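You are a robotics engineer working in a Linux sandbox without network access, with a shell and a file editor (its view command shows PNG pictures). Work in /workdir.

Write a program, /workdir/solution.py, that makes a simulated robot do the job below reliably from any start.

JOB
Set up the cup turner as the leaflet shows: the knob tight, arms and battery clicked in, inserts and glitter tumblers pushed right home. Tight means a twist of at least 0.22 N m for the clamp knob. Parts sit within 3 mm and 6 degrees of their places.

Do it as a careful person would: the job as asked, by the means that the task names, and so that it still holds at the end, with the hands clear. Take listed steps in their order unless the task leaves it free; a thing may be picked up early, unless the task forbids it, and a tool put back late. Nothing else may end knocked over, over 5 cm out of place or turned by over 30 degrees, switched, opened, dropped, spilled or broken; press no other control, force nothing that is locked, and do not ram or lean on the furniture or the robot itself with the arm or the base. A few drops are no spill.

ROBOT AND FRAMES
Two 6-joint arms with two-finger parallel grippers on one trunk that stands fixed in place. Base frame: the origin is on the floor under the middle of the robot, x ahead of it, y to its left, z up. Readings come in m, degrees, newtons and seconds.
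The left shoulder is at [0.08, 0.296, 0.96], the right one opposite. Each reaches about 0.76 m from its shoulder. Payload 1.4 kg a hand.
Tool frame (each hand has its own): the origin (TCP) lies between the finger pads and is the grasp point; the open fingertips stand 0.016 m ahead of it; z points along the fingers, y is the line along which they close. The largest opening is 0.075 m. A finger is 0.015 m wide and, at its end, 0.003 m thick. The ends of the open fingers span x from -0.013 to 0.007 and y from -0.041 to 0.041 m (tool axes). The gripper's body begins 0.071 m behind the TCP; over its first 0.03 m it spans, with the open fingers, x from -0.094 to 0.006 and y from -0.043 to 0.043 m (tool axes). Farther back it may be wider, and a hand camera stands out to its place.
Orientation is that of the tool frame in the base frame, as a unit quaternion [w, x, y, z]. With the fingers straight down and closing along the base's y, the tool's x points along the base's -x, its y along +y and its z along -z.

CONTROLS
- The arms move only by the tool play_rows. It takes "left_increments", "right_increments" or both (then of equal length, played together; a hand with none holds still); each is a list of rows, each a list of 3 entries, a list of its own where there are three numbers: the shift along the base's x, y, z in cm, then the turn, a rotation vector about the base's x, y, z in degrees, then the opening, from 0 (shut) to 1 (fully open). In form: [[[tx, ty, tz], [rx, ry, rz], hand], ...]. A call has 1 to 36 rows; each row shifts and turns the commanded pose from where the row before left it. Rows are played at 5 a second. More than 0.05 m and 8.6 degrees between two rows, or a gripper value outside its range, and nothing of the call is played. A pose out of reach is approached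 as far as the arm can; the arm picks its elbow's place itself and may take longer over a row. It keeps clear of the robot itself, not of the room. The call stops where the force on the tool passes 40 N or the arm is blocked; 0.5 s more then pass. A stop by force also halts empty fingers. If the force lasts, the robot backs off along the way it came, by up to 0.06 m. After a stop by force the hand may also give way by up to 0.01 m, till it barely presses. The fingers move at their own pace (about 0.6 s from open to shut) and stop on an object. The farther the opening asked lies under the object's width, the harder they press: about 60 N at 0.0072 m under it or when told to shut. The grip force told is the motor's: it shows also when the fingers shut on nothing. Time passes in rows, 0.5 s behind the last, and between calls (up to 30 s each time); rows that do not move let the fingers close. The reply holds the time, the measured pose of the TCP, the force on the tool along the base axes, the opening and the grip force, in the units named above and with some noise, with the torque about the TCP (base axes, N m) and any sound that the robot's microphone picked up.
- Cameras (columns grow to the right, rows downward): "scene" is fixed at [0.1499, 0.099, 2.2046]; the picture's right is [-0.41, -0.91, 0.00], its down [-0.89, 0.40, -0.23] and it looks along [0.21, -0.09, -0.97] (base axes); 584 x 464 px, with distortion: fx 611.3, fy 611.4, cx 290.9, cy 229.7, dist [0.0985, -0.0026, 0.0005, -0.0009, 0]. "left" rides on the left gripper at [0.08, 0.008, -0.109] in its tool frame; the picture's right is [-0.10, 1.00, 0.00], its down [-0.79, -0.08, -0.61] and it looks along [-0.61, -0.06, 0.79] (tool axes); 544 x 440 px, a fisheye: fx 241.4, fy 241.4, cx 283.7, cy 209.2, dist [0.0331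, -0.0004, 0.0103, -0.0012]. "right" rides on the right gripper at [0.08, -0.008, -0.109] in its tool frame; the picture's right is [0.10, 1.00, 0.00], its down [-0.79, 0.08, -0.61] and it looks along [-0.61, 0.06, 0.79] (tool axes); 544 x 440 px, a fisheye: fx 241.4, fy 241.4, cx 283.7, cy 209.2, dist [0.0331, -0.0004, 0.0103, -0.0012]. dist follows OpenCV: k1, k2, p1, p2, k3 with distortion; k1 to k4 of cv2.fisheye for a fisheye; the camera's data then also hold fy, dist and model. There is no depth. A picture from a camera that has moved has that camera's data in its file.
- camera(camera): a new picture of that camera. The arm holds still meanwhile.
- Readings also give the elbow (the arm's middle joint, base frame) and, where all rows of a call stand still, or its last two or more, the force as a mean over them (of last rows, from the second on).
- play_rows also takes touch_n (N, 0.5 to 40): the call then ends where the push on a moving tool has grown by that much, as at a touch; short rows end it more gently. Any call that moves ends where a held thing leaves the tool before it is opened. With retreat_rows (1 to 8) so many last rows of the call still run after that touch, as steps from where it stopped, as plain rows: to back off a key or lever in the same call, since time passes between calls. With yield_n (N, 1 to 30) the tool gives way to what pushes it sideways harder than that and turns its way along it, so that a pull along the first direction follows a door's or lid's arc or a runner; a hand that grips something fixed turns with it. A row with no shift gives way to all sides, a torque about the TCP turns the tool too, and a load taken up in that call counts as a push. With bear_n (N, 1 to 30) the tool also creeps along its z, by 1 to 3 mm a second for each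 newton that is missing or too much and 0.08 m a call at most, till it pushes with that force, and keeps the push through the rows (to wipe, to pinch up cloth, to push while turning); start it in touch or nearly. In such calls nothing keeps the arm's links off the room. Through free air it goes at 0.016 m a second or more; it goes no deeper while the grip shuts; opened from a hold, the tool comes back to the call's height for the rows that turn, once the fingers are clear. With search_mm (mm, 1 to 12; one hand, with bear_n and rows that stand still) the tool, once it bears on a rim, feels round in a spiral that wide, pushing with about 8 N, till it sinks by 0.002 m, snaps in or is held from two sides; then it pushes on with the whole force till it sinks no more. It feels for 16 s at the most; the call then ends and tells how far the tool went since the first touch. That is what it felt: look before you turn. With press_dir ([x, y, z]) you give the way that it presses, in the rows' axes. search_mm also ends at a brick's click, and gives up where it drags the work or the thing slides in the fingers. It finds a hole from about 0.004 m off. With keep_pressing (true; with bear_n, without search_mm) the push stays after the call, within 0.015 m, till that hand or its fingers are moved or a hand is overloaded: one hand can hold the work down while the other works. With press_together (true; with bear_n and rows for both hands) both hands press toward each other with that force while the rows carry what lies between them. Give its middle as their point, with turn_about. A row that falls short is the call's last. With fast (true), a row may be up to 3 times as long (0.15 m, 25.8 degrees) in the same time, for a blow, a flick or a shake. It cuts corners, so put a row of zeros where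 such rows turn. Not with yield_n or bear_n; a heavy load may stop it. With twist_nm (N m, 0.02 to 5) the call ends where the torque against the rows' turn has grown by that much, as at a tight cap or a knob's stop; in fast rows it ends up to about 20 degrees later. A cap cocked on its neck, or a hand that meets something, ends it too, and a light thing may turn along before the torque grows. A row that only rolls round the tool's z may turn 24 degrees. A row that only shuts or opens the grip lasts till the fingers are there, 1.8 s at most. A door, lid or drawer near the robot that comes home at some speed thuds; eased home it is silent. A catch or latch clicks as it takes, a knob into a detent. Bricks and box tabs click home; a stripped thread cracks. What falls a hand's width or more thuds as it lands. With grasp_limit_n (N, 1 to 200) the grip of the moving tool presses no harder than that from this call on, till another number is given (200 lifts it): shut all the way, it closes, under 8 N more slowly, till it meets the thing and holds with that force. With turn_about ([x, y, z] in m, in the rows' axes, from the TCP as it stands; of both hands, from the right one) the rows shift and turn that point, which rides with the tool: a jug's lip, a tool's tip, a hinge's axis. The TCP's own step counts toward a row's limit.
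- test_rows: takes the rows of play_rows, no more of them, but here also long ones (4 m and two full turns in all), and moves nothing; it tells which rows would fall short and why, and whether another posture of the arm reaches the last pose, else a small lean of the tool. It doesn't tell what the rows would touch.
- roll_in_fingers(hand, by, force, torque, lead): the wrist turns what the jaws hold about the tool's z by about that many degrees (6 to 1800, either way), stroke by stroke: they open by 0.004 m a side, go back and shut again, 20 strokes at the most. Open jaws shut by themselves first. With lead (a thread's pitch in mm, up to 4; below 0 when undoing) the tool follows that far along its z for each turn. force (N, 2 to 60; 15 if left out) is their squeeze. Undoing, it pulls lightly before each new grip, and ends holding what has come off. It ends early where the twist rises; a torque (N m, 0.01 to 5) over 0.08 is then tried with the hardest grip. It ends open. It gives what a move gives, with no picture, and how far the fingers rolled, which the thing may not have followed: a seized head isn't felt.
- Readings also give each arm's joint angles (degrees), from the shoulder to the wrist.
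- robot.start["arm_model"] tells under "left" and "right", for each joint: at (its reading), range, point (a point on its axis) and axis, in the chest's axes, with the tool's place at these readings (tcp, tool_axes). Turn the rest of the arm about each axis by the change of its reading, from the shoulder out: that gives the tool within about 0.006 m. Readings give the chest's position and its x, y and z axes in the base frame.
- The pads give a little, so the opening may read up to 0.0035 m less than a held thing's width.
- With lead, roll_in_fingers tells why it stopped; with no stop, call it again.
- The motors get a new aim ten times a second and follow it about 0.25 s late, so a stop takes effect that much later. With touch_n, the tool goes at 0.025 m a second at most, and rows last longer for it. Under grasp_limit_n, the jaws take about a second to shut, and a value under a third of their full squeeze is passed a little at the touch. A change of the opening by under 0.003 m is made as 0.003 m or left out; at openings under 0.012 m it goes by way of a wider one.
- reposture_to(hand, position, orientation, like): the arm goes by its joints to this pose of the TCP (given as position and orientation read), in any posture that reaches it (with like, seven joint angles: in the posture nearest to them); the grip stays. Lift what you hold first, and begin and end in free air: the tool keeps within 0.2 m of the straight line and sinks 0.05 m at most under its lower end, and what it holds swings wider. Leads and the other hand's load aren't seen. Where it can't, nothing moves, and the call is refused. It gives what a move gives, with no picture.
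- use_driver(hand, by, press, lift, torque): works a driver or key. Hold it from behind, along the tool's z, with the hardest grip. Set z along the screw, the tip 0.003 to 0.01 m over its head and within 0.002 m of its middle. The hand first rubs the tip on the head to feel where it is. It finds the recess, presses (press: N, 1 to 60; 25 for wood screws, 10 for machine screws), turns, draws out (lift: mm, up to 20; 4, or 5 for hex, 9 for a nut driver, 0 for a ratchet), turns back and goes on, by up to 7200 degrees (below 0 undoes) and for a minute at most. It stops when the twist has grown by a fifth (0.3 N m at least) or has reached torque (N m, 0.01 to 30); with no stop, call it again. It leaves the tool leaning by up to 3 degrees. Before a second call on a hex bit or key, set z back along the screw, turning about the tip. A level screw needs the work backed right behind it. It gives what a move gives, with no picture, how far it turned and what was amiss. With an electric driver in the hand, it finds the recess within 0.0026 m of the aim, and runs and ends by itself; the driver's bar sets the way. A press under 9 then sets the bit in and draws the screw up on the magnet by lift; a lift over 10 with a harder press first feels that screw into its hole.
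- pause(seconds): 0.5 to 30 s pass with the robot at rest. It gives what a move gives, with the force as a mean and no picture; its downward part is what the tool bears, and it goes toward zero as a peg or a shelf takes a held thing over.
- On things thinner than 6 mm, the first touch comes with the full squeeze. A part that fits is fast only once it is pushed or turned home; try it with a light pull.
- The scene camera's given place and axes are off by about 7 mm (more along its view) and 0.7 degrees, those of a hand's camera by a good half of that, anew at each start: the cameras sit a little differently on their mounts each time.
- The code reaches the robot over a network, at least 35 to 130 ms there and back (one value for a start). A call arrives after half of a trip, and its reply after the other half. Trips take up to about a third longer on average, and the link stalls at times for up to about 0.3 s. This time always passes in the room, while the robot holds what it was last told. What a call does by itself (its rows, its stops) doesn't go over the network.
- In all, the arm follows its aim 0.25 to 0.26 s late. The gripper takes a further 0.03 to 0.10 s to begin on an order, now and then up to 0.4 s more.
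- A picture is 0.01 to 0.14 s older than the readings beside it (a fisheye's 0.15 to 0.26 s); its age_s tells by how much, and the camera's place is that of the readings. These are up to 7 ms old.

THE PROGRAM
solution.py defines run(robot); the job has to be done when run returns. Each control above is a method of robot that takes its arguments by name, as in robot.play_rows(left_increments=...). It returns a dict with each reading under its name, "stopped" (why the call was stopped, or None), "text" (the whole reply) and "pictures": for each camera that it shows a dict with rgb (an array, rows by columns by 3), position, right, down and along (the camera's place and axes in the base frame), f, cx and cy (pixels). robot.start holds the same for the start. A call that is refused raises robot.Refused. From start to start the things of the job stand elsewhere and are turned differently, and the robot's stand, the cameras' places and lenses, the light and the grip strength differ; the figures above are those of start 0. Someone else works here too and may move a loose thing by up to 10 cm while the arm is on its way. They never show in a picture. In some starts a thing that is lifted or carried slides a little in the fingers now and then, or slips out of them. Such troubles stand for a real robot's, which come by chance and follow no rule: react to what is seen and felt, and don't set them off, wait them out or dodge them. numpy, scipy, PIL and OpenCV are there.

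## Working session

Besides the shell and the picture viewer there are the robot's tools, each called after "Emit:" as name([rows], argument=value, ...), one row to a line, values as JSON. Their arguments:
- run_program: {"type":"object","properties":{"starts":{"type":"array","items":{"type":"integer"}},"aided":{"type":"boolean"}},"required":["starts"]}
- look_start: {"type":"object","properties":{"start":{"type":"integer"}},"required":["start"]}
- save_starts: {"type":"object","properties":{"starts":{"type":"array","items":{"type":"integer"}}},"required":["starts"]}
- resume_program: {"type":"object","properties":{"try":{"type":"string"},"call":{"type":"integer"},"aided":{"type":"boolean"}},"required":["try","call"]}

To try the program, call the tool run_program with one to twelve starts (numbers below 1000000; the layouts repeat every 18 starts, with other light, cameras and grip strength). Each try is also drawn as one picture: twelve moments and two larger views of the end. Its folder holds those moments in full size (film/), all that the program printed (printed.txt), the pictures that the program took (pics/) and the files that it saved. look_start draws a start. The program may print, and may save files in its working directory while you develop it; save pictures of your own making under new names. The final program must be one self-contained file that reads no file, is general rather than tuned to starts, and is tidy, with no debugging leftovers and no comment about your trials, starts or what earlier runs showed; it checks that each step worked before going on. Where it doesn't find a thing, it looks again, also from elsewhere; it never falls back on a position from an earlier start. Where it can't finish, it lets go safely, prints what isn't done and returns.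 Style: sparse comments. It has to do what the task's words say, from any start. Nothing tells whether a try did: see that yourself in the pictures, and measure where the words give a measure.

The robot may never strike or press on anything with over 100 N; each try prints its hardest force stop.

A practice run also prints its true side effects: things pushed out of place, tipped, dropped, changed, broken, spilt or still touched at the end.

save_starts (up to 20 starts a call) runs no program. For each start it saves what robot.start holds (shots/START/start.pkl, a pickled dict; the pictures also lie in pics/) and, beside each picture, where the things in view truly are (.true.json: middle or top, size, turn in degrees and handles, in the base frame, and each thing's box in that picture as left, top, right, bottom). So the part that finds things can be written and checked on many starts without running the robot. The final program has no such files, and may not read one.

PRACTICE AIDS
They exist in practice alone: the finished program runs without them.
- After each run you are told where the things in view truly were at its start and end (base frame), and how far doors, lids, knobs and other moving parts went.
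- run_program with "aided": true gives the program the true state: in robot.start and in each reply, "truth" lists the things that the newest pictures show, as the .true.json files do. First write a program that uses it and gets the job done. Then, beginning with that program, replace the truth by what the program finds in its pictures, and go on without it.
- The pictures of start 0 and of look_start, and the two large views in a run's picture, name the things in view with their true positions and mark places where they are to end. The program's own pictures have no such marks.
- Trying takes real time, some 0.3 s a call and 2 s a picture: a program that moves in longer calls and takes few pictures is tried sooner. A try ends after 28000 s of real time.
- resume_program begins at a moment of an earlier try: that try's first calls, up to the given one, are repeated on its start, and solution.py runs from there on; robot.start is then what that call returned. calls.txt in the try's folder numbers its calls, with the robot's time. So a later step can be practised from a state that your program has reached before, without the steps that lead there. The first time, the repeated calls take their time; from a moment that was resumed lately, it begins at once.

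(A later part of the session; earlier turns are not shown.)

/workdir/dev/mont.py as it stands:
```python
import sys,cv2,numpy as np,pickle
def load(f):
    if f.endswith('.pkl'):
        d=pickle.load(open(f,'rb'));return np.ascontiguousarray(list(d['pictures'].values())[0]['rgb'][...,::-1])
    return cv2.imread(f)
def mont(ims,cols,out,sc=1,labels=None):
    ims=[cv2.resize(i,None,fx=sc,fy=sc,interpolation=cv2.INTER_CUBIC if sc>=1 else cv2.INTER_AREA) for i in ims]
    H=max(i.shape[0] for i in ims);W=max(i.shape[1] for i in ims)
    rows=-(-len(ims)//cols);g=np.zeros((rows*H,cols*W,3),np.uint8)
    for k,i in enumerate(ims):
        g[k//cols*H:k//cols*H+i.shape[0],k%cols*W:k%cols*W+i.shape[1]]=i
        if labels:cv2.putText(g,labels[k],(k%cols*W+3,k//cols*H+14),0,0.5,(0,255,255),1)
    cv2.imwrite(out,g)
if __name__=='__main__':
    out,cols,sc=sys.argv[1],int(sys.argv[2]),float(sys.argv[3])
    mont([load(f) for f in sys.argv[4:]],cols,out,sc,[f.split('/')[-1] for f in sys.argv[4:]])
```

```bash
cd /workdir; cat dev/p6a_seats.py dev/p6b_push.py dev/p7_job.py dev/lab.py dev/truth.py dev/load.py dev/mk.sh dev/show.py
```

```text
# ---------------------------------------------------------------- where the parts belong

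SHAFT_Z = POCKET_FLOOR + 40
ARM_X = BLOCK_X - 24.8 - 1 - 52.5
INSERT_X = ARM_X - 2.6 - 26
TUMBLER_X = INSERT_X - 26 - 1.5 + 50


class Seat:
    """A part's place in the base's frame, the way it goes in, over what length (mm), and the seat it hangs on."""

    def __init__(self, kind, at, way, engaged, on=None):
        self.kind, self.local, self.way, self.engaged, self.on = kind, shift(*at), way, engaged * MM, on
        self.part = None

    def pose(self, base):
        if self.on is None:
            return base.T @ self.local
        same = min(SYMMETRIES[self.on.kind], key=lambda S: gap(self.on.part.local @ S, self.on.local)[1])
        return self.on.part.T @ same @ inv(self.on.local) @ self.local

    def direction(self, base):
        return self.pose(base)[:3, :3] @ self.way

    def places(self, base):
        T, way = self.pose(base), self.direction(base)
        return [Place(T @ same, way, self.engaged + 0.012, True) for same in SYMMETRIES[self.kind]]


def seats():
    """The leaflet's steps 2 to 9, in order."""
    motors = [Seat("motor", (BLOCK_X, y, POCKET_FLOOR + 31), -EZ, 14) for y in STATIONS]
    clamp = [Seat("bar", (BLOCK_X, POST_Y, POCKET_FLOOR + 67), -EZ, 8), Seat("knob", (BLOCK_X, POST_Y, 114.5), -EZ, 14)]
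    pans = [Seat("pan", (PAN_X, y, PLATE_TOP + 8.5), -EZ, 2) for y in STATIONS]
    arms = [Seat("arm", (ARM_X, y, SHAFT_Z), EX, 17, on) for y, on in zip(STATIONS, motors)]
    inserts = [Seat("insert", (INSERT_X, y, SHAFT_Z), EX, 50, on) for y, on in zip(STATIONS, arms)]
    tumblers = [Seat(kind, (TUMBLER_X, y, SHAFT_Z), EX, 98, on) for kind, y, on in zip(("red", "blue"), STATIONS, inserts)]
    return motors + clamp + pans + arms + inserts + tumblers + [Seat("battery", (*DOCK, PLATE_TOP + 21), -EZ, 12)]

# ---------------------------------------------------------------- pushing

TIPS = 0.008
TIP_SKIN = np.vstack([finger_skin(TIPS), BODY_SKIN])


def pointing(point, yaw, tilt, roll=0):
    """The tool's pose with its fingertips at that point."""
    return pose(point) @ turn(EZ, yaw) @ turn(EY, -tilt) @ DOWN @ turn(EZ, roll) @ shift(z=-16)


def touching(T, way):
    """T set back so that the foremost corner of the fingers lies where their middle tip was."""
    corners = apply(T, TIP_SKIN[TIP_SKIN[:, 2] > 0.015])
    return moved(T, -way * ((corners - apply(T, (0, 0, 0.016))) @ way).max())


class Push:
    """A straight push from where the hand is. The command is bent so that the force doesn't tilt the soft wrist."""

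    def __init__(self, hand, way, point):
        self.hand, self.way, self.point = hand, way, point
        self.rest, self.origin = hand.aim, hand.T[:3, 3]
        self.give = (hand.strained(hand.aim, way, point) - hand.aim)[:3, 3] @ way
        self.depth, self.force, self.going = 0.0, 0.0, 1.0

    def aim(self, depth, force, also=0):
        at = self.way * depth
        return self.hand.strained(moved(self.rest, at), self.way * force + also, self.point + at)

    def play(self, depth, force, brace=None, speed=0.004):
        beside = brace and (brace.hand, brace.aim(brace.depth, brace.force, -0.4 * force * self.way))
        reply = self.hand.play(self.hand.rows_along([self.aim(depth, force)], speed), beside=beside)
        if reply["stopped"]:
            raise Trouble("a push was stopped: " + reply["stopped"])
        return reply

    def advance(self, step, brace=None):
        """Go a step further, or push the harder by what it falls short."""
        reply = self.play(self.depth + self.going * step, self.force + (1 - self.going) * step / self.give, brace)
        gained = (self.hand.T[:3, 3] - self.origin) @ self.way - self.depth
        self.depth += gained
        self.force += (step - gained) / self.give
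        self.going = float(np.clip(gained / step, 0, 1))
        return reply

    def ease(self, brace=None, back=0.0):
        self.play(self.depth - back, 0, brace, 0.008)
        self.force = 0.0


def plan_press(world, part, tail, run):
    """Poses for one hand to push on a part's tail and for the other to hold the clamp bar down, near that line."""
    base, way = world.base.T, world.base.T[:3, 0]
    obstacles = world.fixtures + world.lying()
    shank = TIP_SKIN[TIP_SKIN[:, 2] < 0.008]
    station = apply(inv(base), tail)[1] / MM
    spots = [(BLOCK_X + 4, POST_Y + s * y, POCKET_FLOOR + 72) for s in (1, -1) for y in (32, 48, 64)]
    best = (np.inf,)
    for pusher in world.hands:
        helper = world.other(pusher)
        holds = [(touching(pointing(apply(base, np.array(p) * MM), yaw, tilt, roll), -EZ), abs(p[1] - station) / 40 + tilt / 40)
                 for p in spots for yaw in range(-90, 91, 15) for tilt in (0, 15, 30, 45) for roll in (-30, 0, 30)]
        H, hold_cost = map(np.array, zip(*holds))
        room = np.minimum(helper.reaches(H), helper.reaches(H + pose(0.02 * EZ) - np.eye(4)))
        H, hold_cost = H[room > 10], (hold_cost + 10 / np.maximum(room, 1))[room > 10]
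        if not len(H):
            continue
        hold_cost[clearance(swept(H, shank), obstacles) < 4 * MM] = np.inf
        pushes = [(touching(pointing(tail, heading(way) + yaw, tilt, roll), way), abs(yaw) / 60 + abs(tilt - 50) / 20 + abs(roll) / 60)
                  for yaw in range(-60, 61, 15) for tilt in (45, 52, 60) for roll in (-30, 0, 30)]
        P, push_cost = map(np.array, zip(*pushes))
        stroke = [P + pose(way * s) - np.eye(4) for s in (-0.012, run + 0.004)]
        room = np.minimum(*map(pusher.reaches, stroke))
        push_cost += np.where(room > 12, 10 / np.maximum(room, 1), np.inf)
        push_cost[clearance(swept(P, shank), [part]) < 0.5 * MM] = np.inf
        for poses in stroke:
            push_cost[clearance(swept(poses, TIP_SKIN), [p for p in obstacles if p.kind not in AXLE or
                                                        abs(p.local[1, 3] / MM - station) > 20 or p.parent is None]) < 5 * MM] = np.inf
        for k in np.argsort(push_cost)[:6]:
            bulk = [p for poses in stroke for p in gripper_parts(poses[k], TIPS) + [new_part("wrist", poses[k])]]
            apart = clearance(swept(H, TIP_SKIN), bulk, 0.05)
            cost = push_cost[k] + np.where(apart > 0.022, hold_cost - 20 * apart, np.inf)
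            if cost.min() < best[0]:
                best = cost.min(), pusher, P[k], H[cost.argmin()]
    if not np.isfinite(best[0]):
        raise Trouble("no way to push the %s home" % part.kind)
    return best[1:]


AXLE = ("arm", "insert", "red", "blue")

# ---------------------------------------------------------------- the job

class Job:
    def __init__(self, world):
        self.world, self.planner, self.seats = world, Planner(world), seats()

    def take(self, part, move):
        world, hand = self.world, move.hand
        world.park(world.other(hand))
        hand.opening = min((move.width + 2 * move.gaps[0]) / FULL_WIDTH, 1.0)
        world.travel(hand, moved(part.T @ move.grasp, HOVER * EZ))
        part.slack = resting(part.T, 2.0, 2.0, 0.5 if abs(part.T[2, :3]).max() > 0.999 else 2.5)
        world.look(hand, part)
        hand.creep(part.T @ move.grasp, -EZ, (35, 22, 12))
        world.look(hand, part)
        hand.creep(part.T @ move.grasp, -EZ, (5, 1.5, 0))
        hand.jaws(0)
        part.attach(hand)
        hand.held, hand.held_width = part, hand.width
        part.slack = spread((1.5, 1.5, 1.5), (2, 3, 2), inv(part.local))
        hand.step(HOVER * EZ, speed=0.015)
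        world.look(hand)

    def release(self, hand, gap, parent=None):
        part = hand.held
        hand.jaws(hand.width + 2 * gap + 1 * MM)
        part.attach(parent)
        hand.held = None
        hand.step(HOVER * EZ, speed=0.012)

    def put(self, move):
        world, hand, part = self.world, move.hand, move.hand.held
        world.travel(hand, moved(move.place.T @ inv(part.local), 0.03 * EZ))
        world.look(hand)
        hand.go(moved(move.place.T @ inv(part.local), 0.005 * EZ), speed=0.012)
        hand.shift_to(moved(move.place.T @ inv(part.local), -0.002 * EZ), speed=0.003)
        self.release(hand, move.gaps[1])
        part.T, part.slack = move.place.T, resting(move.place.T, 2.5, 3)
        world.look(hand, part)

    def fetch(self, part, seat):
        while True:
            move = self.planner.next_move(part, seat.places(self.world.base))
            LOG('MOVE', part.kind, self.planner.last[0], [(m.hand.side, m.width, m.gaps) for m in self.planner.last[1]])
            self.take(part, move)
            if move.place.final:
                return move
            self.put(move)

    def line_up(self, hand, seat, aim):
        """Bring the held part to aim (given in its seat's frame), looking on the way."""
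        world, part = self.world, hand.held
        way = seat.direction(world.base)

        def tool():
            return seat.pose(world.base) @ aim @ inv(part.local)

        world.travel(hand, moved(tool(), -0.016 * way))
        sought = [world.base] + ([seat.on.part] if seat.on else [])
        world.base.slack = resting(world.base.T, 1.0, 0.5, 0.05)
        world.look(hand, *sought)
        hand.creep(tool(), way, (12, 9, 6.5))
        world.look(hand, *sought)
        hand.creep(tool(), way, (4.5, 3, 1.5, 0))

    def offset(self, hand, seat, same):
        return inv(seat.pose(self.world.base) @ same) @ hand.held.T

    def corner_in(self, hand, seat, same, size):
        """Dip one corner into the pocket, draw it into the pocket's corner and stand the part up there."""
        part, base = hand.held, self.world.base
        toward = -np.sign((inv(seat.pose(base)) @ hand.T)[:3, 2] * (1, 1, 0) + (1e-3, 1e-3, 0))
        toward = np.array([1, -np.sign(seat.local[1, 3] - POST_Y * MM), 0])
        corner = pose((toward - EZ) * size / 2 * MM)

        def tipped(degrees, inside, depth):
            lean = turn(np.cross(EZ, toward), degrees)
            return pose((seat.engaged - depth * MM) * EZ - toward * inside * MM) @ corner @ lean @ inv(corner) @ same

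        self.line_up(hand, seat, tipped(6, 2, -2))
        LOG('OFF', P6(inv(tipped(6, 2, -2)) @ same @ self.offset(hand, seat, same)))
        start = hand.aim @ inv(hand.read)
        path = [tipped(6, 2, 5), tipped(6, -3.5, 5), tipped(3, -3.5, 5), tipped(0, -3, 6), tipped(0, -1.5, 9), tipped(0, 0, 12)]
        aims = [start @ hand.calibration.reading(seat.pose(base) @ T @ inv(part.local)) for T in path]
        for a in aims:
            hand.play(hand.rows_along([a], 0.003))
            LOG('OFF', P6(self.offset(hand, seat, same)))

import pickle,time,sys
_f=open('log.txt','w')
np.set_printoptions(precision=1,suppress=True,linewidth=200)
def LOG(*a): print(*a,file=_f,flush=True)
def P6(T): return '[%s|%s]'%(' '.join('%.1f'%v for v in T[:3,3]*1e3),' '.join('%.1f'%v for v in rotvec(T)/DEG))
def render(view,parts,scene,sc=2):
    im=cv2.resize((view.rgb[...,::-1]*255).astype(np.uint8),None,fx=sc,fy=sc,interpolation=cv2.INTER_CUBIC)
    e=Edges(view,parts,scene,4)
    if e.count:
        off,w=e.match(np.zeros(e.count),1.0)
        for (u,v),ww in zip(e.uv,w/np.maximum(e.weight,1e-6)):
            cv2.circle(im,(int(((u+.5)*sc-.5)*8),int(((v+.5)*sc-.5)*8)),6,(0,255,0) if ww>0.25 else (0,0,255),-1,cv2.LINE_AA,3)
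    return np.ascontiguousarray(im[::-1,::-1])
_call=Link.call;_n=[0]
def call(self,name,**a):
    r=_call(self,name,**a);_n[0]+=1
    if name!='camera':
        h=a.get('hand') or next((k[:-11] for k in a if 'incr' in k),'left')
        o={k:(np.round(v,2).tolist() if not isinstance(v,(bool,str)) else v) for k,v in a.items() if 'incr' not in k}
        txt=r.get('text','')
        extra={k:v for k,v in r.items() if not k.startswith(("stopped","stops so far","the left tool","the right tool")) and k not in('text','truth','pictures','t','stopped','chest position','chest axes') and not k.startswith(('left_','right_','left j','right j'))}
        if h+'_position' in r:LOG('  #%d t%.0f'%(_n[0],r['t']),name[:4],h[0],len(a.get(h+'_increments',[])),o or '',np.array(r[h+'_position'])*1e3,'F',np.array(r[h+'_ft_force']),'M',r[h+'_torque'],'w%.1f g%.0f'%(r[h+'_width']*1e3,r[h+'_grip_force']),r['stopped'] or '',extra or '')
        if set(o)&{'bear_n','twist_nm','by'} or r['stopped']:LOG('     TEXT',[l for l in txt.split('\n') if not l.startswith(('left_','right_','chest','stops so','t:','left j','right j'))])
    if r.get('truth'):self.truth=r['truth']
    return r
Link.call=call
_look=World.look
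def look(self,hand,*sought):
    t0=time.process_time();before=hand.T;g=hand.held.local if hand.held else None;old={p:p.T for p in sought}
    view=_look(self,hand,*sought)
    LOG(' look #%d'%_n[0],hand.side,'q%.2f'%view.quality,'corr',P6(inv(before)@hand.T),' '.join('%s:%d/%.2f'%(p.kind,*v) for p,v in view.seen.items() if v[0]>=10),'cpu%.1f'%(time.process_time()-t0))
    for p in sought:LOG('   sought',p.kind,'moved',P6(inv(old[p])@p.T))
    if g is not None:LOG('   held q%.2f'%view.held_quality,'moved',P6(inv(g)@hand.held.local))
    cv2.imwrite('v%03d.jpg'%_n[0],render(view,[self.board]+self.lying()+view.own[:2]+view.own[3:],self.fixtures[:2]+self.lying()),[1,88])
    return view
World.look=look
def aided_world(robot):
    w=World(robot);seen={}
    def add(tr):
        for t in tr:seen.setdefault((t['name'],tuple(t['centre'])),t)
    add(robot.start['truth'])
    for hand in w.hands:
        views=[]
        T=pose((0.26,0.3*np.sign(hand.linkage.points[0][1]),1.0))@turn(EY,-15)@DOWN
        hand.go(T)
        for width in (0.075,0.045):
            hand.jaws(width,rest=2);views.append(hand.picture());add(w.link.truth)
        hand.find_mount(views);LOG('mount',hand.side,P6(inv(hand.told_mount)@hand.mount))
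    add(w.link.call('camera',camera='scene')['truth'])
    for kind,T in truth_list(seen.values()):
        if kind=='board':w.set_board(T)
        else:
            p=new_part(kind,T);p.slack=resting(T,1.0,1.0);w.parts.append(p)
    w.base=[p for p in w.parts if p.kind=='base'][0]
    LOG([p.kind for p in w.parts],w.board is not None)
    return w
def tool(p,yaw,tilt): return pose(p)@turn(EZ,yaw)@turn(EY,-tilt)@DOWN
def checkpoint(job,tag='',**extra):
    l=job.world.link;r,last=l.robot,l.last;l.robot=None;l.last={k:v for k,v in last.items() if k!='pictures'}
    import io
    class Pk(pickle.Pickler):
        def persistent_id(s,o):
            if isinstance(o,type) and o.__name__ in globals() and globals()[o.__name__] is o and o.__module__==Job.__module__:return 'c'+o.__name__
            if isinstance(o,Shape):return 's'+[k for k,v in SHAPES.items() if v is o][0]
            if isinstance(o,Planner):return 'p'
    with open('ck_%d.pkl'%_n[0],'wb') as f:Pk(f).dump((job,_n[0],extra))
    l.robot,l.last=r,last;LOG('CHECKPOINT',_n[0],tag)
def restore(robot,path):
    class Up(pickle.Unpickler):
        def persistent_load(s,i):return None if i=='p' else globals()[i[1:]] if i[0]=='c' else SHAPES[i[1:]]
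    job,_n[0],extra=Up(open(path,'rb')).load();job.world.link.robot=robot;job.planner=Planner(job.world)
    return job,extra
def TRUTH(w,*names):
    tr=w.link.call('camera',camera='scene')['truth'];b=[t for t in tr if t['name']=='turner base']
    B=truth_list(b)[0][1] if b else w.base.T
    LOG('TRUTH base',b and (b[0]['centre'],b[0]['yaw'],b[0]['tilt']),[(t['name'][-6:],apply(inv(B),t['centre'])*1e3,t['yaw'],t['tilt']) for t in tr if any(n in t['name'] for n in names) and abs(apply(inv(B),t['centre'])[1])<0.12])
def nearest(w,seat):
    c=[p for p in w.parts if p.kind==seat.kind and p.parent is None]
    return min(c,key=lambda p:-(inv(w.board.T)@p.T)[1,3]*np.sign(seat.local[1,3]))

def truth_list(things):
    """(kind, T) from truth entries; tilted things only roughly."""
    out=[]
    for t in things:
        c=np.array(t['centre']);n=t['name'];Y=turn(EZ,t['yaw']+90)
        if n=='turner base':out.append(('base',pose([c[0],c[1],0.748])@Y))
        elif n=='work board':out.append(('board',pose([c[0],c[1],0.748])@Y))
        elif n=='cup rest':out.append(('rest',pose([c[0],c[1],0.748])@Y))
        elif n=='turner motor':out.append(('motor',pose(c)@Y@shift(9.1)))
        elif n=='turner arm':out.append(('arm',pose(c)@Y))
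        elif n=='cup insert':out.append(('insert',pose(c)@Y))
        elif n=='glitter tumbler':out.append(('blue' if c[1]>0.1 else 'red',pose(c)@Y))
        elif n=='clamp bar':out.append(('bar',pose(c)@Y))
        elif n=='drip pan':out.append(('pan',pose(c)@Y))
        elif n=='clamp knob':out.append(('knob',pose(c)@Y@turn(EY,t['tilt'])))
        elif n=='battery pack':out.append(('battery',pose(c)@turn(EZ,t['yaw']+BY)@turn(EX,-90)))
    return out
BY=-90
import os,glob
os.environ['OMP_NUM_THREADS']='1';os.environ['OPENBLAS_NUM_THREADS']='1'
for _f in sorted(glob.glob('/workdir/dev/p[0-9]*.py'))+['/workdir/dev/truth.py','/workdir/dev/dbg.py']:
    exec(compile(open(_f).read(),_f,'exec'))
#!/bin/bash
cat "$@" > /workdir/solution.py
import sys,re
f=sys.argv[1];a=int(sys.argv[2]) if len(sys.argv)>2 else 0;b=int(sys.argv[3]) if len(sys.argv)>3 else 10**6
lvl=int(sys.argv[4]) if len(sys.argv)>4 else 0
n=0;pend=None
for l in open(f if f.endswith('txt') else f+'/log.txt'):
    m=re.search(r'#(\d+)',l)
    if m:n=int(m.group(1))
    if a<=n<=b:
        l=l.rstrip()
        l=re.sub(r'; the commanded pose (is now the measured one|now lies on the row.s line, as far along as the tool got)','',l).replace('the force on the tool changed by as much as was asked','TOUCH').replace('np.float64','').replace('array','')
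        if l.startswith('     TEXT'):
            l=re.sub(r",? ?['\"]stopped in row[^\]]*",'',l)
            if l.endswith('[]'):continue
        if l.startswith(' look') and lvl<2:l=re.sub(r' (board|rest):\S+','',l);l=re.sub(r' \w+:\d+/0\.(4[5-9]|[5-9]\d)','',l);l=re.sub(r' \w+:\d\d?/\S+| cpu\S+','',l)
        if l.startswith('  #') and lvl<2 and 'twist' not in l:l=re.sub(r' M \[[^\]]*\]','',l)
        l=re.sub(r' +',' ',l)[:420]
        if lvl==0:
            if l.startswith((' look',' sought',' held')):continue
            if l.startswith(' #') and '{' not in l and 'stopped' not in l:pend=l;continue
            if l.startswith('OFF') and pend:l=l+'  <'+re.sub(r' t\d+ play . \d+ \[[^\]]*\]','',pend);pend=None
        print(l)
```

```bash
cd /workdir; cat tmp/e12.py; cat tmp/e6.py; cat tmp/e8.py; cat tmp/e9.py; cat tmp/k4.py; cat tmp/dry.py
```

```text
def brace_on(w,helper,T,force=24):
    helper.opening=TIPS/FULL_WIDTH;w.travel(helper,moved(T,0.02*EZ));helper.creep(T,-EZ,(15,10,6))
    b=Push(helper,-EZ,apply(helper.T,(0,0,0.016)))
    b.play(0.007,0);
    for f in(8,force):
        b.depth=(helper.T[:3,3]-b.origin)@b.way;b.force=f;b.play(b.depth,f)
    LOG('HOLDING',P6(inv(T)@helper.T),helper.force)
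    return b

def run(robot):
    job,x=restore(robot,'/workdir/runs/013_start15/ck_210.pkl');w=job.world;L,R=w.hands;base=w.base;_n[0]=232
    w.link.last=robot.start;L.update();L.aim=L.read;L.opening=1.0
    w.travel(L,tool((0.40,0.1,0.92),0,20));base.slack=resting(base.T,2,2);w.look(L,base)
    for seat,name in zip(job.seats[6::2],('turner arm','insert','tumbler')):
        part=nearest(w,seat)
        move=job.fetch(part,seat);h=move.hand
        same=inv(seat.pose(base))@move.place.T;same[:3,3]=0
        way=seat.direction(base)
        job.line_up(h,seat,pose(-(seat.engaged+0.002)*EX)@same);LOG('OFF',P6(job.offset(h,seat,same)))
        p=Push(h,way,part.T[:3,3])
        while p.force<4 and p.depth<seat.engaged+0.01:
            p.advance(0.003 if p.depth<0.012 else 0.006);LOG('OFF',P6(job.offset(h,seat,same)),'force %.1f'%p.force)
        TRUTH(w,name);p.ease(back=0.001)
        job.release(h,move.gaps[1],base);seat.part=part;part.slack=spread((3,1,1),1.5);w.look(h,base,part)
        LOG('PART',P6(part.local));TRUTH(w,name)
        left=max(seat.local[0,3]-part.local[0,3],0)
        tail=apply(part.T,(part.shape.corners[:,0].min(),0,0))+(0.014*EZ if seat.kind=='insert' else 0)
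        pusher,P,H=plan_press(w,part,tail,left);helper=w.other(pusher)
        LOG('PRESS',pusher.side,describe(P),describe(H),apply(inv(base.T),H[:3,3])*1e3)
        w.park(h);b=brace_on(w,helper,H)
        pusher.opening=TIPS/FULL_WIDTH;w.travel(pusher,moved(P,-0.016*way));w.look(pusher,base,part)
        tail2=apply(part.T,(part.shape.corners[:,0].min(),0,0))+(0.014*EZ if seat.kind=='insert' else 0);P=moved(P,tail2-tail)
        pusher.creep(P,way,(11,7,4));p=Push(pusher,way,apply(pusher.T,(0,0,0.016)));o0=helper.T
        for k in range(50):
            r=p.advance(0.005,b);LOG('OFF',(pusher.T-P)[:3,3]*1e3,'force %.1f'%p.force,'held',(helper.T-o0)[:3,3]*1e3)
            if k%4==3:TRUTH(w,name)
            if p.force>21 or p.depth>left+0.02:break
        TRUTH(w,name);p.ease(b,0.012);b.ease();helper.step(0.04*EZ);pusher.step(0.03*EZ-0.01*way)
        part.local=pose((seat.local[0,3],*part.local[1:3,3]),part.local[:3,:3]);part.slack=spread((3,1,1),1.5);base.slack=resting(base.T,3,2)
        w.look(pusher,base,part);LOG('PART',P6(part.local));TRUTH(w,name);w.park(helper)
def describe(T):
    z=T[:3,2];return 't%d/y%d'%(np.degrees(np.arccos(-z[2])),heading(-T[:3,0]))

def run(robot):
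    w=aided_world(robot);L,R=w.hands;base=w.base;job=Job(w)
    for h,sg in ((L,1),(R,-1)):
        w.park(w.other(h))
        for p,yaw,tilt in [((0.30,0.2,0.97),-20,15),((0.36,0.22,0.92),20,25),((0.36,0.1,0.95),-40,20)]:
            w.travel(h,tool((p[0],p[1]*sg+0.03,p[2]),yaw*sg,tilt));w.look(h)
    for seat in job.seats[:4]:
        part=nearest(w,seat);move=job.fetch(part,seat);h=move.hand
        same=inv(seat.pose(base))@move.place.T;same[:3,3]=0
        def off():
            o=job.offset(h,seat,same);LOG('OFF',P6(o));return o[2,3]*1e3
        if seat.kind=='motor':
            job.corner_in(h,seat,same,np.array([49.6,46,62]))
        else:
            job.line_up(h,seat,pose((seat.engaged+0.0015)*EZ)@same);off()
            checkpoint(job,seat.kind,side=h.side,same=same)
            if seat.kind=='knob':break
            h.step(-0.005*EZ,speed=0.003)
            if off()>seat.engaged*1e3-1.8:
                h.play([h.aim],bear_n=8,search_mm=3,press_dir=[0,0,-1])
        h.step(-(off()+2)*MM*EZ,speed=0.004);off();h.relax()
        job.release(h,move.gaps[1],base);seat.part=part;part.local=seat.local@same;part.slack=spread(1,1.5);w.look(h,base,part)
        TRUTH(w,seat.kind)

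def run(robot):
    job,x=restore(robot,'/workdir/runs/011_start15/ck_147.pkl');w=job.world;L,R=w.hands;base=w.base;h=L;same=x['same'];seat=job.seats[3];part=h.held
    def off():
        o=inv(seat.pose(base))@h.T;LOG('OFF',P6(o),'yaw %.1f'%heading(-h.T[:3,0]),w.link.last['left_torque']);return o[2,3]*1e3
    h.step(-0.011*EZ,speed=0.003);off();TRUTH(w,'knob')
    G=part.local;c=seat.pose(base)@same;part.attach(base);h.held=None;z=5.5
    def arc(a,b,z):
        n=int(abs(a-b)/6)+1
        return [c@shift(z=z)@turn(EZ,t)@inv(G) for t in np.linspace(a,b,n+1)[1:]]
    h.go(*arc(0,-60,z),speed=0.02)
    for k in range(24):
        h.opening=0.043/.075;h.go(*arc(-60,-60,z)*2,*arc(-60,60,z),speed=0.02);h.jaws(0);z=max(z-.3,0)
        r=h.go(*arc(60,-60,z),speed=0.02,twist_nm=0.2);off()
        if k%3==2 or r['stopped']:TRUTH(w,'knob')
        if r['stopped']:break
    LOG([t for t in w.link.truth if 'knob' in t['name']])
    part.local=seat.local@turn(EZ,heading(h.T[:3,1])+60);seat.part=part
    checkpoint(job,'knob stop',c=c,G=G,z=z)
    for k in range(14):
        P=pose(c[:3,3]);h.play([P@turn(EZ,-2)@inv(P)@h.aim],rest=2);off()
        if k%3==1:TRUTH(w,'knob')
    h.relax();h.jaws(0.042);h.step(0.04*EZ)

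def run(robot):
    job,x=restore(robot,'/workdir/runs/013_start15/ck_210.pkl');w=job.world;L,R=w.hands;base=w.base;_n[0]=232
    w.link.last=robot.start;L.update();L.aim=L.read;L.opening=1.0
    w.travel(L,tool((0.40,0.1,0.92),0,20));base.slack=resting(base.T,2,2);w.look(L,base)
    for p in w.parts:
        if p.kind in('pan','battery') and p.T[1,3]<0:p.T=w.lodgings(p.kind,p.T)[-1]
    for seat in job.seats[4:7]:
        part=nearest(w,seat)
        move=job.fetch(part,seat);h=move.hand
        same=inv(seat.pose(base))@move.place.T;same[:3,3]=0
        def off(k=2):
            o=job.offset(h,seat,same);LOG('OFF',P6(o));return o[k,3]*1e3
        if seat.kind=='pan':
            job.line_up(h,seat,pose((seat.engaged+0.002)*EZ)@same);off()
            h.step(-(off()+2)*MM*EZ,speed=0.003);off()
            h.relax()
        else:
            job.line_up(h,seat,pose(-(seat.engaged+0.003)*EX)@same);off()
            checkpoint(job,seat.kind,side=h.side,same=same,move=(move.grasp,move.gaps))
            way=seat.direction(base)
            h.step(way*0.003,speed=0.003);off()
            h.step(way*0.003,speed=0.003);d=off(0);TRUTH(w,'turner arm')
            if d<-16:
                h.play([h.aim],bear_n=6,search_mm=3,press_dir=way.tolist());off();TRUTH(w,'turner arm')
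            for k in range(12):
                h.step(way*0.003,speed=0.003);off();TRUTH(w,'turner arm')
                if abs(h.force@way)>22:break
            checkpoint(job,'pushed',side=h.side,same=same,move=(move.grasp,move.gaps))
            break
        job.release(h,move.gaps[1],base);seat.part=part;part.local=seat.local@same;part.slack=spread(1,1.5);w.look(h,base,part)
        TRUTH(w,seat.kind)
exec(open('/workdir/dev/load.py').read())
import re,collections
from scipy.optimize import minimize
np.set_printoptions(precision=3,suppress=True,linewidth=200)
D,s=pickle.load(open('runs/023_start15/D.pkl','rb'))
L={h:Linkage(s,h) for h in('left','right')}
print(L['left'].points,L['left'].wrist,L['left'].tool[:3,3],np.degrees(L['left'].range))
print(collections.Counter((d[0],re.search(r'row \d+: ([^;]*)',d[4]).group(1) if 'short' in d[4] else 'ok') for d in D))
TP=np.array([(-44.5,0,-185),(-44.5,0,-130),(-44.5,35,-80),(-44.5,-35,-80),(88,0,-120),(30,0,-125),(-20,0,-35),(0,0,0)])*MM
G=np.array([0]*5+[1]+[2]*4+[3]+[4,5,6,6,7,8,9,10])
def balls(h,T):
    P=L[h].forward(L[h].inverse(T)[0])[1]
    u=[P[1]+(P[2]-P[1])*k/5 for k in range(5)]+[P[2]+(P[3]-P[2])*k/5 for k in range(6)]
    return np.vstack([u,apply(T,TP)])
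X=[];Y=[]
for kind,a,pa,pb,txt in D:
    if kind!='pair':continue
    b='right' if a=='left' else 'left';m=re.search(r'\(row (\d+): ([^;]*)',txt)
    if m and 'other arm' not in m.group(2):continue
    k=int(m.group(1))-1 if m else None
    for i,y in ([(k-1,1),(k,-1)] if m else [(33,1)]):
        X.append(norm(balls(a,pa[i])[:,None]-balls(b,pb[i]),axis=2));Y.append(y)
X=np.array(X);Y=np.array(Y)
def marg(r):return (X-r[G][:,None]-r[G]).min((1,2))
r0=np.array([45,55,40,45,45,40,45,35,15,25,12])*MM
f=lambda r:(np.maximum(0.003-Y*marg(r),0)**2).sum()*1e3+((r-r0)**2).sum()*3
r=minimize(f,r0,method='Powell').x;print(r*1e3);m=marg(r)*1e3
print('fail margins',np.sort(m[Y<0])[-12:],'ok margins',np.sort(m[Y>0])[:12])
for kind,a,pa,pb,txt in D[:330]:
    m=re.search(r'\(row (\d+): ([^;]*)',txt)
    if kind=='one' and m and 'body' in m.group(2):
        k=int(m.group(1))-1;B=balls(a,pa[k]);d=np.hypot(np.maximum(B[5:,0]-0.13,0),np.maximum(B[5:,2]-0.89,0))-r[G][5:];j=d.argmin()+5
        print(a[0],j,B[j],'%.3f'%d.min(),'J1 %.0f'%np.degrees(L[a].inverse(pa[k])[0][0]),end=' | ' if k%2 else '\n')
exec(open('/workdir/dev/load.py').read())
bx,by,byaw=map(float,sys.argv[1:4]);ids=list(map(int,sys.argv[4:])) or range(18)
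pl=None
for i in ids:
    w=fake_world(i);t0=time.time()
    if pl is None:pl=Planner(w)
    pl.world=w
    w.base.T=w.board.T@shift(bx,by)@turn(EZ,byaw);out=[]
    for seat in seats():
        c=[p for p in w.parts if p.kind==seat.kind and p.parent is None]
        part=min(c,key=lambda p:-(inv(w.board.T)@p.T)[1,3]*np.sign(seat.local[1,3]))
        try:
            pl.next_move(part,seat.places(w.base));cost,mv=pl.last
            out.append('%s %s %s %.0f'%(seat.kind[:3],''.join(m.hand.side[0] for m in mv),describe(mv[-1].place.T@mv[-1].grasp),cost-5*len(mv)))
        except Trouble:out.append(seat.kind.upper()+' FAIL')
        part.parent=w.base;part.local=seat.local
    print(i,w.board.T[:2,3].round(2),'|'.join(out),'%.0fs'%(time.time()-t0),flush=True)
```

View /workdir/start0/pics/000_scene.png

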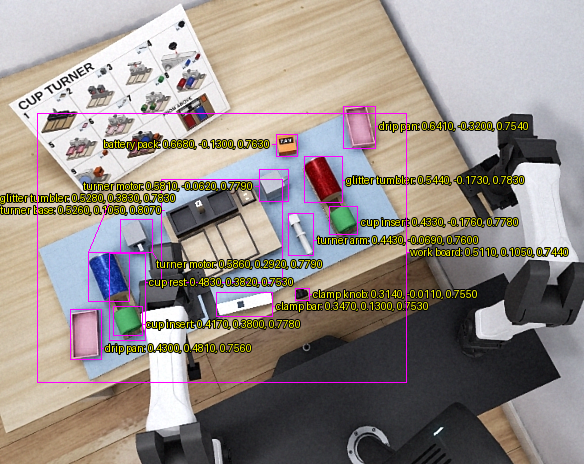

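```bash
cd /workdir; cat dev/dbg.py; ls shots | head -30; ls shots/0 shots/0/pics; ls runs/022_start15 runs/022_start15/film; python3 tmp/tab.py | head -60
```

```text
import pickle,json,glob,os,sys,time
sys.path.insert(0,'/workdir/dev')
from mont import mont
def start_truth(i):
    th={}
    for c in ['scene','left','right']:
        for t in json.load(open(f'/workdir/shots/{i%18}/pics/000_{c}.true.json'))['things']:
            th.setdefault((t['name'],tuple(t['centre'])),t)
    return list(th.values())
def tool_pose(rep,h):
    q=rep[h+'_orientation'];return pose(rep[h+'_position'],Rotation.from_quat([q[1],q[2],q[3],q[0]]).as_matrix())
def draw(view,parts,scene,sc=3,crop=None,flip=True):
    im=cv2.resize((view.rgb[...,::-1]*255).astype(np.uint8),None,fx=sc,fy=sc,interpolation=cv2.INTER_CUBIC)
    e=Edges(view,parts,scene,4)
    if e.count:
        off,w=e.match(np.zeros(e.count),1.0)
        for (u,v),ww in zip(e.uv,w/e.weight):
            cv2.circle(im,(int(((u+.5)*sc-.5)*8),int(((v+.5)*sc-.5)*8)),9 if sc>=3 else 6,(0,255,0) if ww>0.25 else (0,0,255),-1,cv2.LINE_AA,3)
    if crop:im=im[int(crop[1]*sc):int(crop[3]*sc),int(crop[0]*sc):int(crop[2]*sc)]
    return np.ascontiguousarray(im[::-1,::-1]) if flip else im
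def mount_of(i,h):
    s=pickle.load(open(f'/workdir/shots/{i}/start.pkl','rb'))
    return inv(tool_pose(s,h))@camera_pose(s['pictures'][h])
class FakeRobot:
    def __init__(s,i): s.start=pickle.load(open(f'/workdir/shots/{i}/start.pkl','rb'))
def fake_world(i):
    w=World(FakeRobot(i));tl=truth_list(start_truth(i));B=[T for k,T in tl if k=='board']
    if B:B=B[0]
    else:
        a=[T for k,T in tl if k=='arm'];B=pose(np.mean([T[:3,3] for T in a],0)*(1,1,0)+(0,0,.748),a[0][:3,:3])@shift(73)
    w.set_board(B)
    w.parts=[new_part(k,T) for k,T in tl if k not in('board','rest')]+[new_part('rest',B@shift(-18,y)) for y in(278,-278)]
    w.base=[p for p in w.parts if p.kind=='base'][0]
    for h in w.hands:
        sign=np.sign(h.linkage.points[0][1]);y=np.clip(B[1,3]+sign*0.46,-0.42,0.48);h.T=pose((0.26,y,1.0))@turn(EY,-10)@DOWN
    return w
def describe(T):
    z=T[:3,2];return 't%d/y%d'%(np.degrees(np.arccos(-z[2])),heading(-T[:3,0]))
0
1
10
11
12
13
14
15
16
17
2
3
4
5
6
7
8
9
shots/0:
pics
start.pkl

shots/0/pics:
000_left.json
000_left.png
000_left.true.json
000_right.json
000_right.png
000_right.true.json
000_scene.json
000_scene.png
000_scene.true.json
runs/022_start15:
calls.txt
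film
film.png
log.txt
pics
printed.txt
solution.py
v234.jpg
v236.jpg
v240.jpg
v246.jpg
v248.jpg
v252.jpg
v270.jpg

runs/022_start15/film:
00_387s.png
01_387s.png
02_408s.png
03_408s.png
04_408s.png
05_424s.png
06_424s.png
07_429s.png
08_429s.png
09_429s.png
10_450s.png
11_450s.png
start 0 board [0.511 0.105 0.744] -88.0 base [0.526, 0.105, 0.807] -88.0 L [0.3185, 0.2332, 0.9747] R [0.2823, -0.4336, 0.9742] cam [0.1499 0.099  2.2046]
start 1 board [0.367 0.047 0.744] -90.0 base [0.382, 0.047, 0.807] -90.0 L [0.3089, 0.1298, 0.9744] R [0.302, -0.1417, 0.9748] cam [0.1939 0.2452 1.8679]
start 2 board [0.421 0.    0.744] -88.0 base [0.427, 0.028, 0.807] -88.0 L [0.3129, 0.1163, 0.9757] R [0.2508, -0.1103, 1.0254] cam [ 0.08   -0.1687  1.7894]
start 3 board [0.513 0.016 0.744] -91.0 base [0.528, 0.016, 0.807] -91.0 L [0.2651, 0.4527, 1.0092] R [0.3033, -0.1418, 0.9746] cam [0.1873 0.2398 1.7939]
start 4 board [0.445 0.116 0.76 ] -90.0 base [0.459, 0.116, 0.807] -90.0 L [0.2016, 0.5187, 0.9751] R [0.3002, -0.392, 0.9711] cam [0.0488 0.1609 1.8176]
    pack(162,-322,15 y96 t90) bar(-160,170,5 y-4 t0) knob(-167,-26,10 y-27 t0) pan(-105,-405,8 y-136 t0) pan(39,383,8 y-38 t0) base(14,0,59 y0 t0) motor(65,-169,31 y90 t90) motor(80,185,31 y0 t90)
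start 5 board [0.41  0.027 0.76 ] -90.0 base [0.424, 0.026, 0.807] -90.0 L [0.2982, 0.1506, 0.9964] R [0.3096, -0.1248, 0.9968] cam [0.1405 0.2044 1.8833]
    pack(-140,-381,15 y88 t90) bar(-131,45,5 y0 t0) knob(-200,-104,7 y166 t90) pan(48,399,8 y69 t0) pan(91,-412,8 y119 t8) base(14,-1,59 y0 t0) motor(63,-170,31 y90 t90) motor(81,184,31 y0 t90)
start 6 board [0.466 0.135 0.76 ] -92.0 base [0.495, 0.166, 0.807] 176.0 L [0.2626, 0.294, 0.9755] R [0.3091, -0.367, 0.9724] cam [ 0.2436 -0.1018  1.852 ]
    pack(-6,-354,15 y83 t90) bar(-177,106,3 y-173 t17) knob(-195,-194,7 y2 t90) pan(-166,-46,8 y-104 t0) pan(-127,400,8 y-82 t0) base(28,32,59 y-92 t0) motor(66,-168,31 y90 t90) motor(81,186,31 y0 t90)
start 7 board [0.463 0.104 0.744] -88.0 base [0.478, 0.105, 0.807] -88.0 L [0.3051, 0.2499, 0.9742] R [0.2861, -0.4187, 0.9737] cam [0.2157 0.0367 1.8578]
    pack(-41,-417,14 y0 t85) bar(-129,46,5 y0 t0) knob(-194,-97,2 y-72 t0) pan(22,389,8 y-171 t0) pan(170,-340,8 y-120 t9) base(15,0,59 y0 t0) motor(64,-169,31 y90 t90) motor(82,184,31 y0 t90)
start 8 board [0.411 0.065 0.744] -91.0 base [0.426, 0.065, 0.807] -91.0 L [0.3005, 0.1465, 0.9746] R [0.2657, -0.0652, 0.9746] cam [ 0.1954 -0.0381  1.9266]
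    pack(143,-188,15 y107 t90) bar(-131,44,5 y0 t0) knob(-189,-133,6 y-35 t58) pan(-151,-365,8 y7 t0) pan(-74,417,8 y100 t8) base(15,0,59 y0 t0) motor(66,-169,31 y90 t90) motor(80,185,31 y0 t90)
start 9 board [0.397 0.045 0.76 ] -91.0 base [0.432, 0.08, 0.807] -176.0 L [0.3301, 0.2174, 0.9754] R [0.3171, -0.1073, 0.9758] cam [0.0258 0.8569 1.2707]
    pack(175,-282,13 y90 t110) bar(-130,45,5 y0 t0) knob(-161,-65,10 y-168 t0) pan(34,-391,8 y147 t0) pan(33,393,8 y88 t0) base(34,36,59 y-85 t0) motor(64,-171,31 y90 t90) motor(82,183,31 y0 t90)
start 10 board [ 0.517 -0.024  0.744] -90.0 base [0.532, -0.024, 0.807] -90.0 L [0.3148, 0.113, 0.9746] R [0.2453, -0.4815, 1.0121] cam [0.1936 0.1402 2.2147]
    pack(-189,-249,12 y-90 t81) bar(-130,45,5 y0 t0) knob(-120,-121,10 y165 t0) pan(-85,426,7 y-29 t7) pan(156,-353,8 y-89 t0) base(15,0,59 y0 t0) motor(64,-169,31 y90 t90) motor(81,184,31 y0 t90)
start 11 board [0.41  0.092 0.744] -90.0 base [0.442, 0.114, 0.807] 89.0 L [0.3228, 0.2277, 0.9755] R [0.2882, -0.4217, 0.9733] cam [ 0.1614 -0.0084  1.8779]
    pack(127,-200,15 y117 t90) bar(-160,35,5 y165 t0) knob(-142,-78,10 y151 t0) pan(-9,413,8 y95 t8) pan(179,-386,7 y-99 t11) base(32,22,59 y179 t0) motor(65,-169,31 y90 t90) motor(81,185,31 y0 t90)
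start 12 board [0.468 0.064 0.744] -93.0 base [0.483, 0.063, 0.807] -93.0 L [0.2998, 0.1466, 1.0224] R [0.2779, -0.4389, 0.972] cam [-0.0216  0.0307  2.1748]
    pack(138,-354,15 y105 t90) bar(-131,45,5 y0 t0) knob(-164,-63,10 y77 t0) pan(7,-380,8 y-92 t0) pan(45,416,8 y-94 t8) base(15,-0,59 y0 t0) motor(65,-169,31 y90 t90) motor(81,185,31 y0 t90)
start 13 board [0.373 0.022 0.744] -91.0 base [0.442, 0.019, 0.807] 176.0 L [0.3023, 0.1418, 1.0125] R [0.2953, -0.1551, 0.999] cam [ 0.1918 -0.2919  1.8654]
    pack(162,-316,15 y94 t90) bar(-168,88,5 y-7 t0) knob(-152,-112,10 y-71 t0) pan(5,389,8 y38 t0) pan(137,-416,8 y-11 t11) base(69,-2,59 y-93 t0) motor(66,-169,31 y90 t90) motor(80,185,31 y0 t90)
start 14 board [0.471 0.071 0.76 ] -89.0 base [0.476, 0.086, 0.807] 86.0 L [0.3403, 0.1998, 0.9755] R [0.3211, -0.0927, 0.9756] cam [0.1897 0.299  1.7766]
    pack(13,-362,15 y36 t90) bar(-163,30,5 y-18 t0) knob(-169,-137,10 y-122 t0) pan(57,400,8 y170 t0) pan(168,-180,8 y-88 t0) base(5,15,59 y175 t0) motor(64,-169,31 y90 t90) motor(82,185,31 y0 t90)
start 15 board [0.418 0.044 0.744] -89.0 base [0.433, 0.044, 0.807] -89.0 L [0.3058, 0.1367, 0.9745] R [0.3213, -0.0924, 0.9743] cam [0.0726 0.7542 1.4508]
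    pack(-176,-188,13 y-90 t96) bar(-130,44,5 y0 t0) knob(-109,-113,10 y-174 t0) pan(-35,-417,8 y92 t8) pan(23,390,8 y38 t0) base(15,-0,59 y0 t0) motor(66,-168,31 y90 t90) motor(79,186,31 y0 t90)
start 16 board [0.496 0.073 0.744] -90.0 base [0.511, 0.073, 0.807] -90.0 L [0.2947, 0.1587, 0.9748] R [0.2747, -0.4417, 1.0083] cam [0.0969 0.1074 2.2001]
    pack(140,-339,15 y107 t90) bar(-130,45,5 y0 t0) knob(-158,-127,10 y-87 t0) pan(-85,-394,8 y65 t0) pan(-80,412,8 y-147 t9) base(15,0,59 y0 t0) motor(64,-169,31 y90 t90) motor(82,184,31 y0 t90)
start 17 board [ 0.509 -0.028  0.744] -89.0 base [0.524, -0.027, 0.807] -89.0 L [0.3203, 0.0934, 0.9747] R [0.3046, -0.1371, 0.9975] cam [0.1586 0.8608 1.0823]
    pack(129,-187,15 y112 t90) bar(-132,70,5 y178 t0) knob(-182,0,2 y158 t0) pan(-115,-390,8 y-110 t0) pan(-75,407,8 y145 t0) base(15,1,59 y0 t0) motor(66,-168,31 y90 t90) motor(79,186,31 y0 t90)
```

View /workdir/runs/022_start15/film.png

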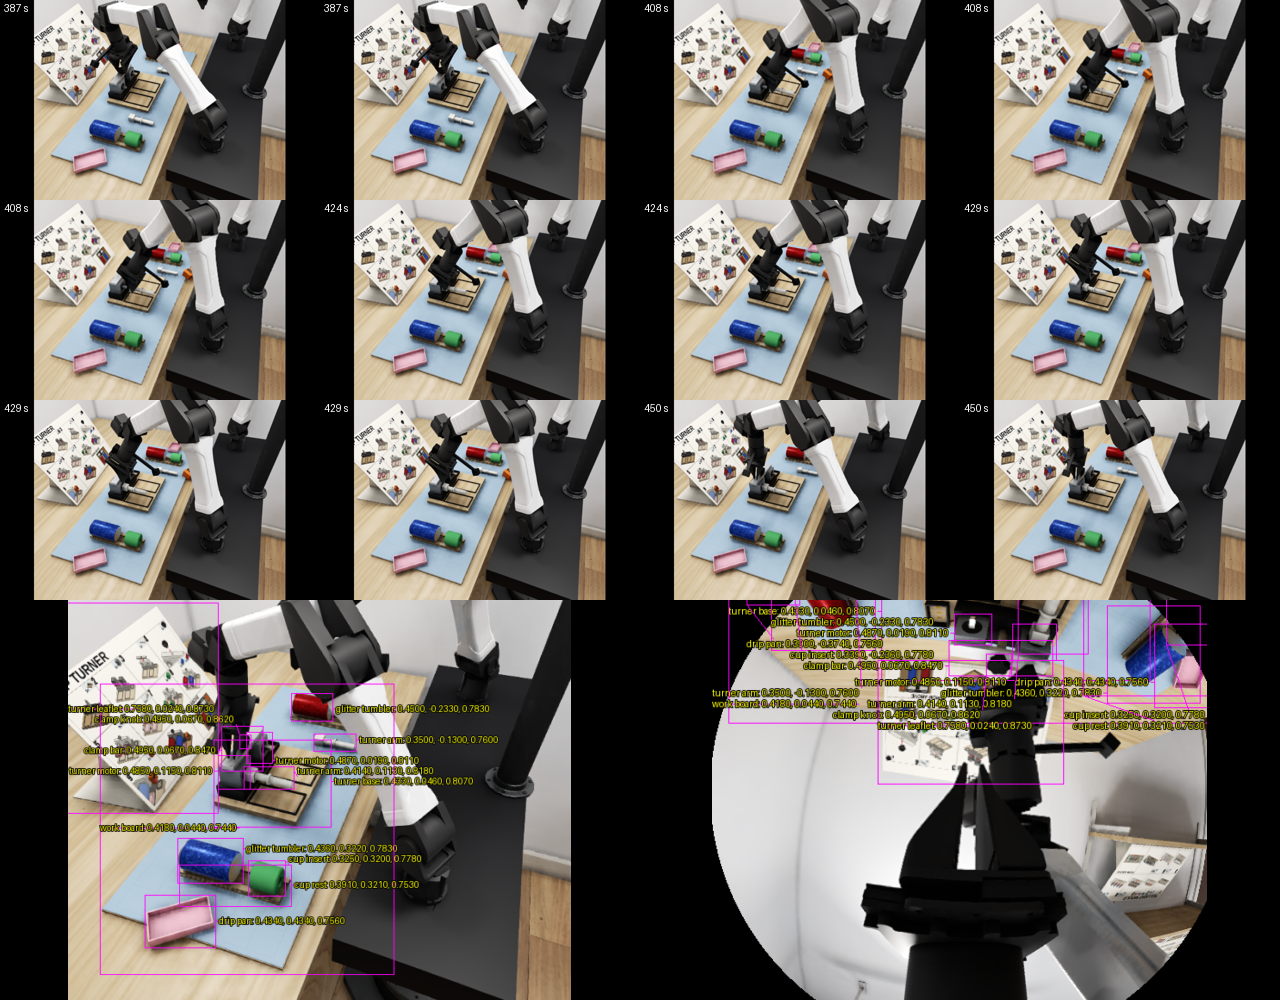

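```bash
cd /workdir; python3 dev/show.py runs/022_start15 232 400 0 | cut -c1-260 | tail -40; cat tmp/e13.py | head -50
```

```text
MOVE arm 5.480898738011509 [('left', (0.024), ((0.008), (0.008)))]
OFF [-19.3 0.2 0.6|-0.1 -0.0 0.1]  < #256 F [-2.8 1.5 -0.2] w23.2 g57
OFF [-16.5 0.6 0.7|-0.1 0.1 0.1] force 0.0  < #257 F [-3.8 1. 0.5] w23.2 g57
OFF [-14.3 0.2 0.6|0.1 0.4 0.2] force 0.3  < #258 F [-3.2 2. -0.9] w23.2 g57
OFF [-12.0 0.2 0.7|-0.1 0.1 0.1] force 0.5  < #259 F [ 0. -1.9 -1. ] w23.2 g57
OFF [-10.1 0.5 0.8|-0.1 0.4 0.1] force 0.8  < #260 F [-6.1 2.8 -2.7] w23.2 g57
OFF [-8.8 0.2 0.8|-0.0 0.2 0.2] force 1.2  < #261 F [-3.3 1.2 -1.3] w23.2 g57
OFF [-6.4 0.1 0.3|-0.2 -0.4 0.1] force 1.4  < #262 F [-2. 0. -4.1] w23.2 g57
OFF [-2.3 0.5 0.4|-0.2 -0.2 0.0] force 1.9  < #263 F [-5.3 2.3 -0.8] w23.2 g57
OFF [-0.4 1.1 0.4|-0.2 0.8 -0.1] force 3.0  < #264 F [-7.3 0.5 2.1] w23.2 g57
OFF [-0.1 1.1 0.4|0.2 0.6 -0.1] force 4.6  < #265 F [-4.3 -0.8 4.8] w23.2 g57
TRUTH base ([0.433, 0.046, 0.807], -88.0, 0) [('er arm', ([-15.7, 67.6, 72. ]), -88.0, 89)]
PART [-19.1 68.1 72.2|-0.2 -0.8 -0.1]
TRUTH base ([0.433, 0.046, 0.807], -88.0, 0) [('er arm', ([-16.7, 67.6, 70. ]), -88.0, 93)]
PRESS right t52/y1 t14/y-75 [ 63.5 71. 121.7]
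HOLDING [2.0 -2.3 1.7|0.5 0.2 -0.3] [ 1.1 -0.5 21.1]
 #280 t450 play r 24 [ 369.7 45.7 1062.6] F [-2.8 -6.4 -4.6] w7.8 g0 {'right hand out of reach, approached as far as the arm can': 'row 16 (row 16: the arm would meet the other arm; short by 0.013 m and 1.0 degrees)'}

def rows_to(A,path):
    out=[]
    for B in path:
        out.append([((B-A)[:3,3]*100).tolist(),(rotvec(B@inv(A))/DEG).tolist(),0.15]);A=B
    return out
def run(robot):
    w=World(robot);rng=np.random.default_rng(int(abs(w.hands[0].T[1,3])*1e4));D=[]
    for h,sg in zip(w.hands,(1,-1)):h.opening=0.15;h.go(pose((0.26,0.42*sg,1.0))@turn(EY,-10)@DOWN)
    def rand(h,lo,hi,tilts):
        while True:
            p=rng.uniform(lo,hi);d=heading(p-h.linkage.points[0])
            T=pointing(p,d+rng.uniform(-50,50),rng.uniform(*tilts),rng.uniform(-60,60))
            if (h.reaches(np.array(line(h.aim,T,0.03)))>3).all():return T
    for k in range(150):
        a,b=w.hands[::(1,-1)[k%2]]
        A=rand(a,(0.35,-0.1,0.8),(0.55,0.15,0.9),(0,50));B=rand(b,(0.25,-0.1,0.78),(0.5,0.15,1.0),(0,60))
        pa=[blend(a.aim,A,s) for s in np.linspace(0,1,7)[1:]]+[A]*28;pb=[b.aim]*6+[blend(b.aim,B,s) for s in np.linspace(0,1,29)[1:]]
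        r=robot.test_rows(**{a.side+'_increments':rows_to(a.aim,pa),b.side+'_increments':rows_to(b.aim,pb)})
        D.append(('pair',a.side,pa,pb,r['text']))
        if k<6:LOG({k:v for k,v in r.items() if k!='truth'})
    for k in range(200):
        a=w.hands[k%2];sg=(1,-1)[k%2]
        lo,hi=sorted((-0.35*sg,0.55*sg));A=rand(a,(0.1,lo,0.75),(0.33,hi,0.9),(0,65))
        pa=[blend(a.aim,A,s) for s in np.linspace(0,1,35)[1:]]
        r=robot.test_rows(**{a.side+'_increments':rows_to(a.aim,pa)});D.append(('one',a.side,pa,None,r['text']))
    pickle.dump((D,{k:v for k,v in robot.start.items() if k!='truth'}),open('D.pkl','wb'))
```

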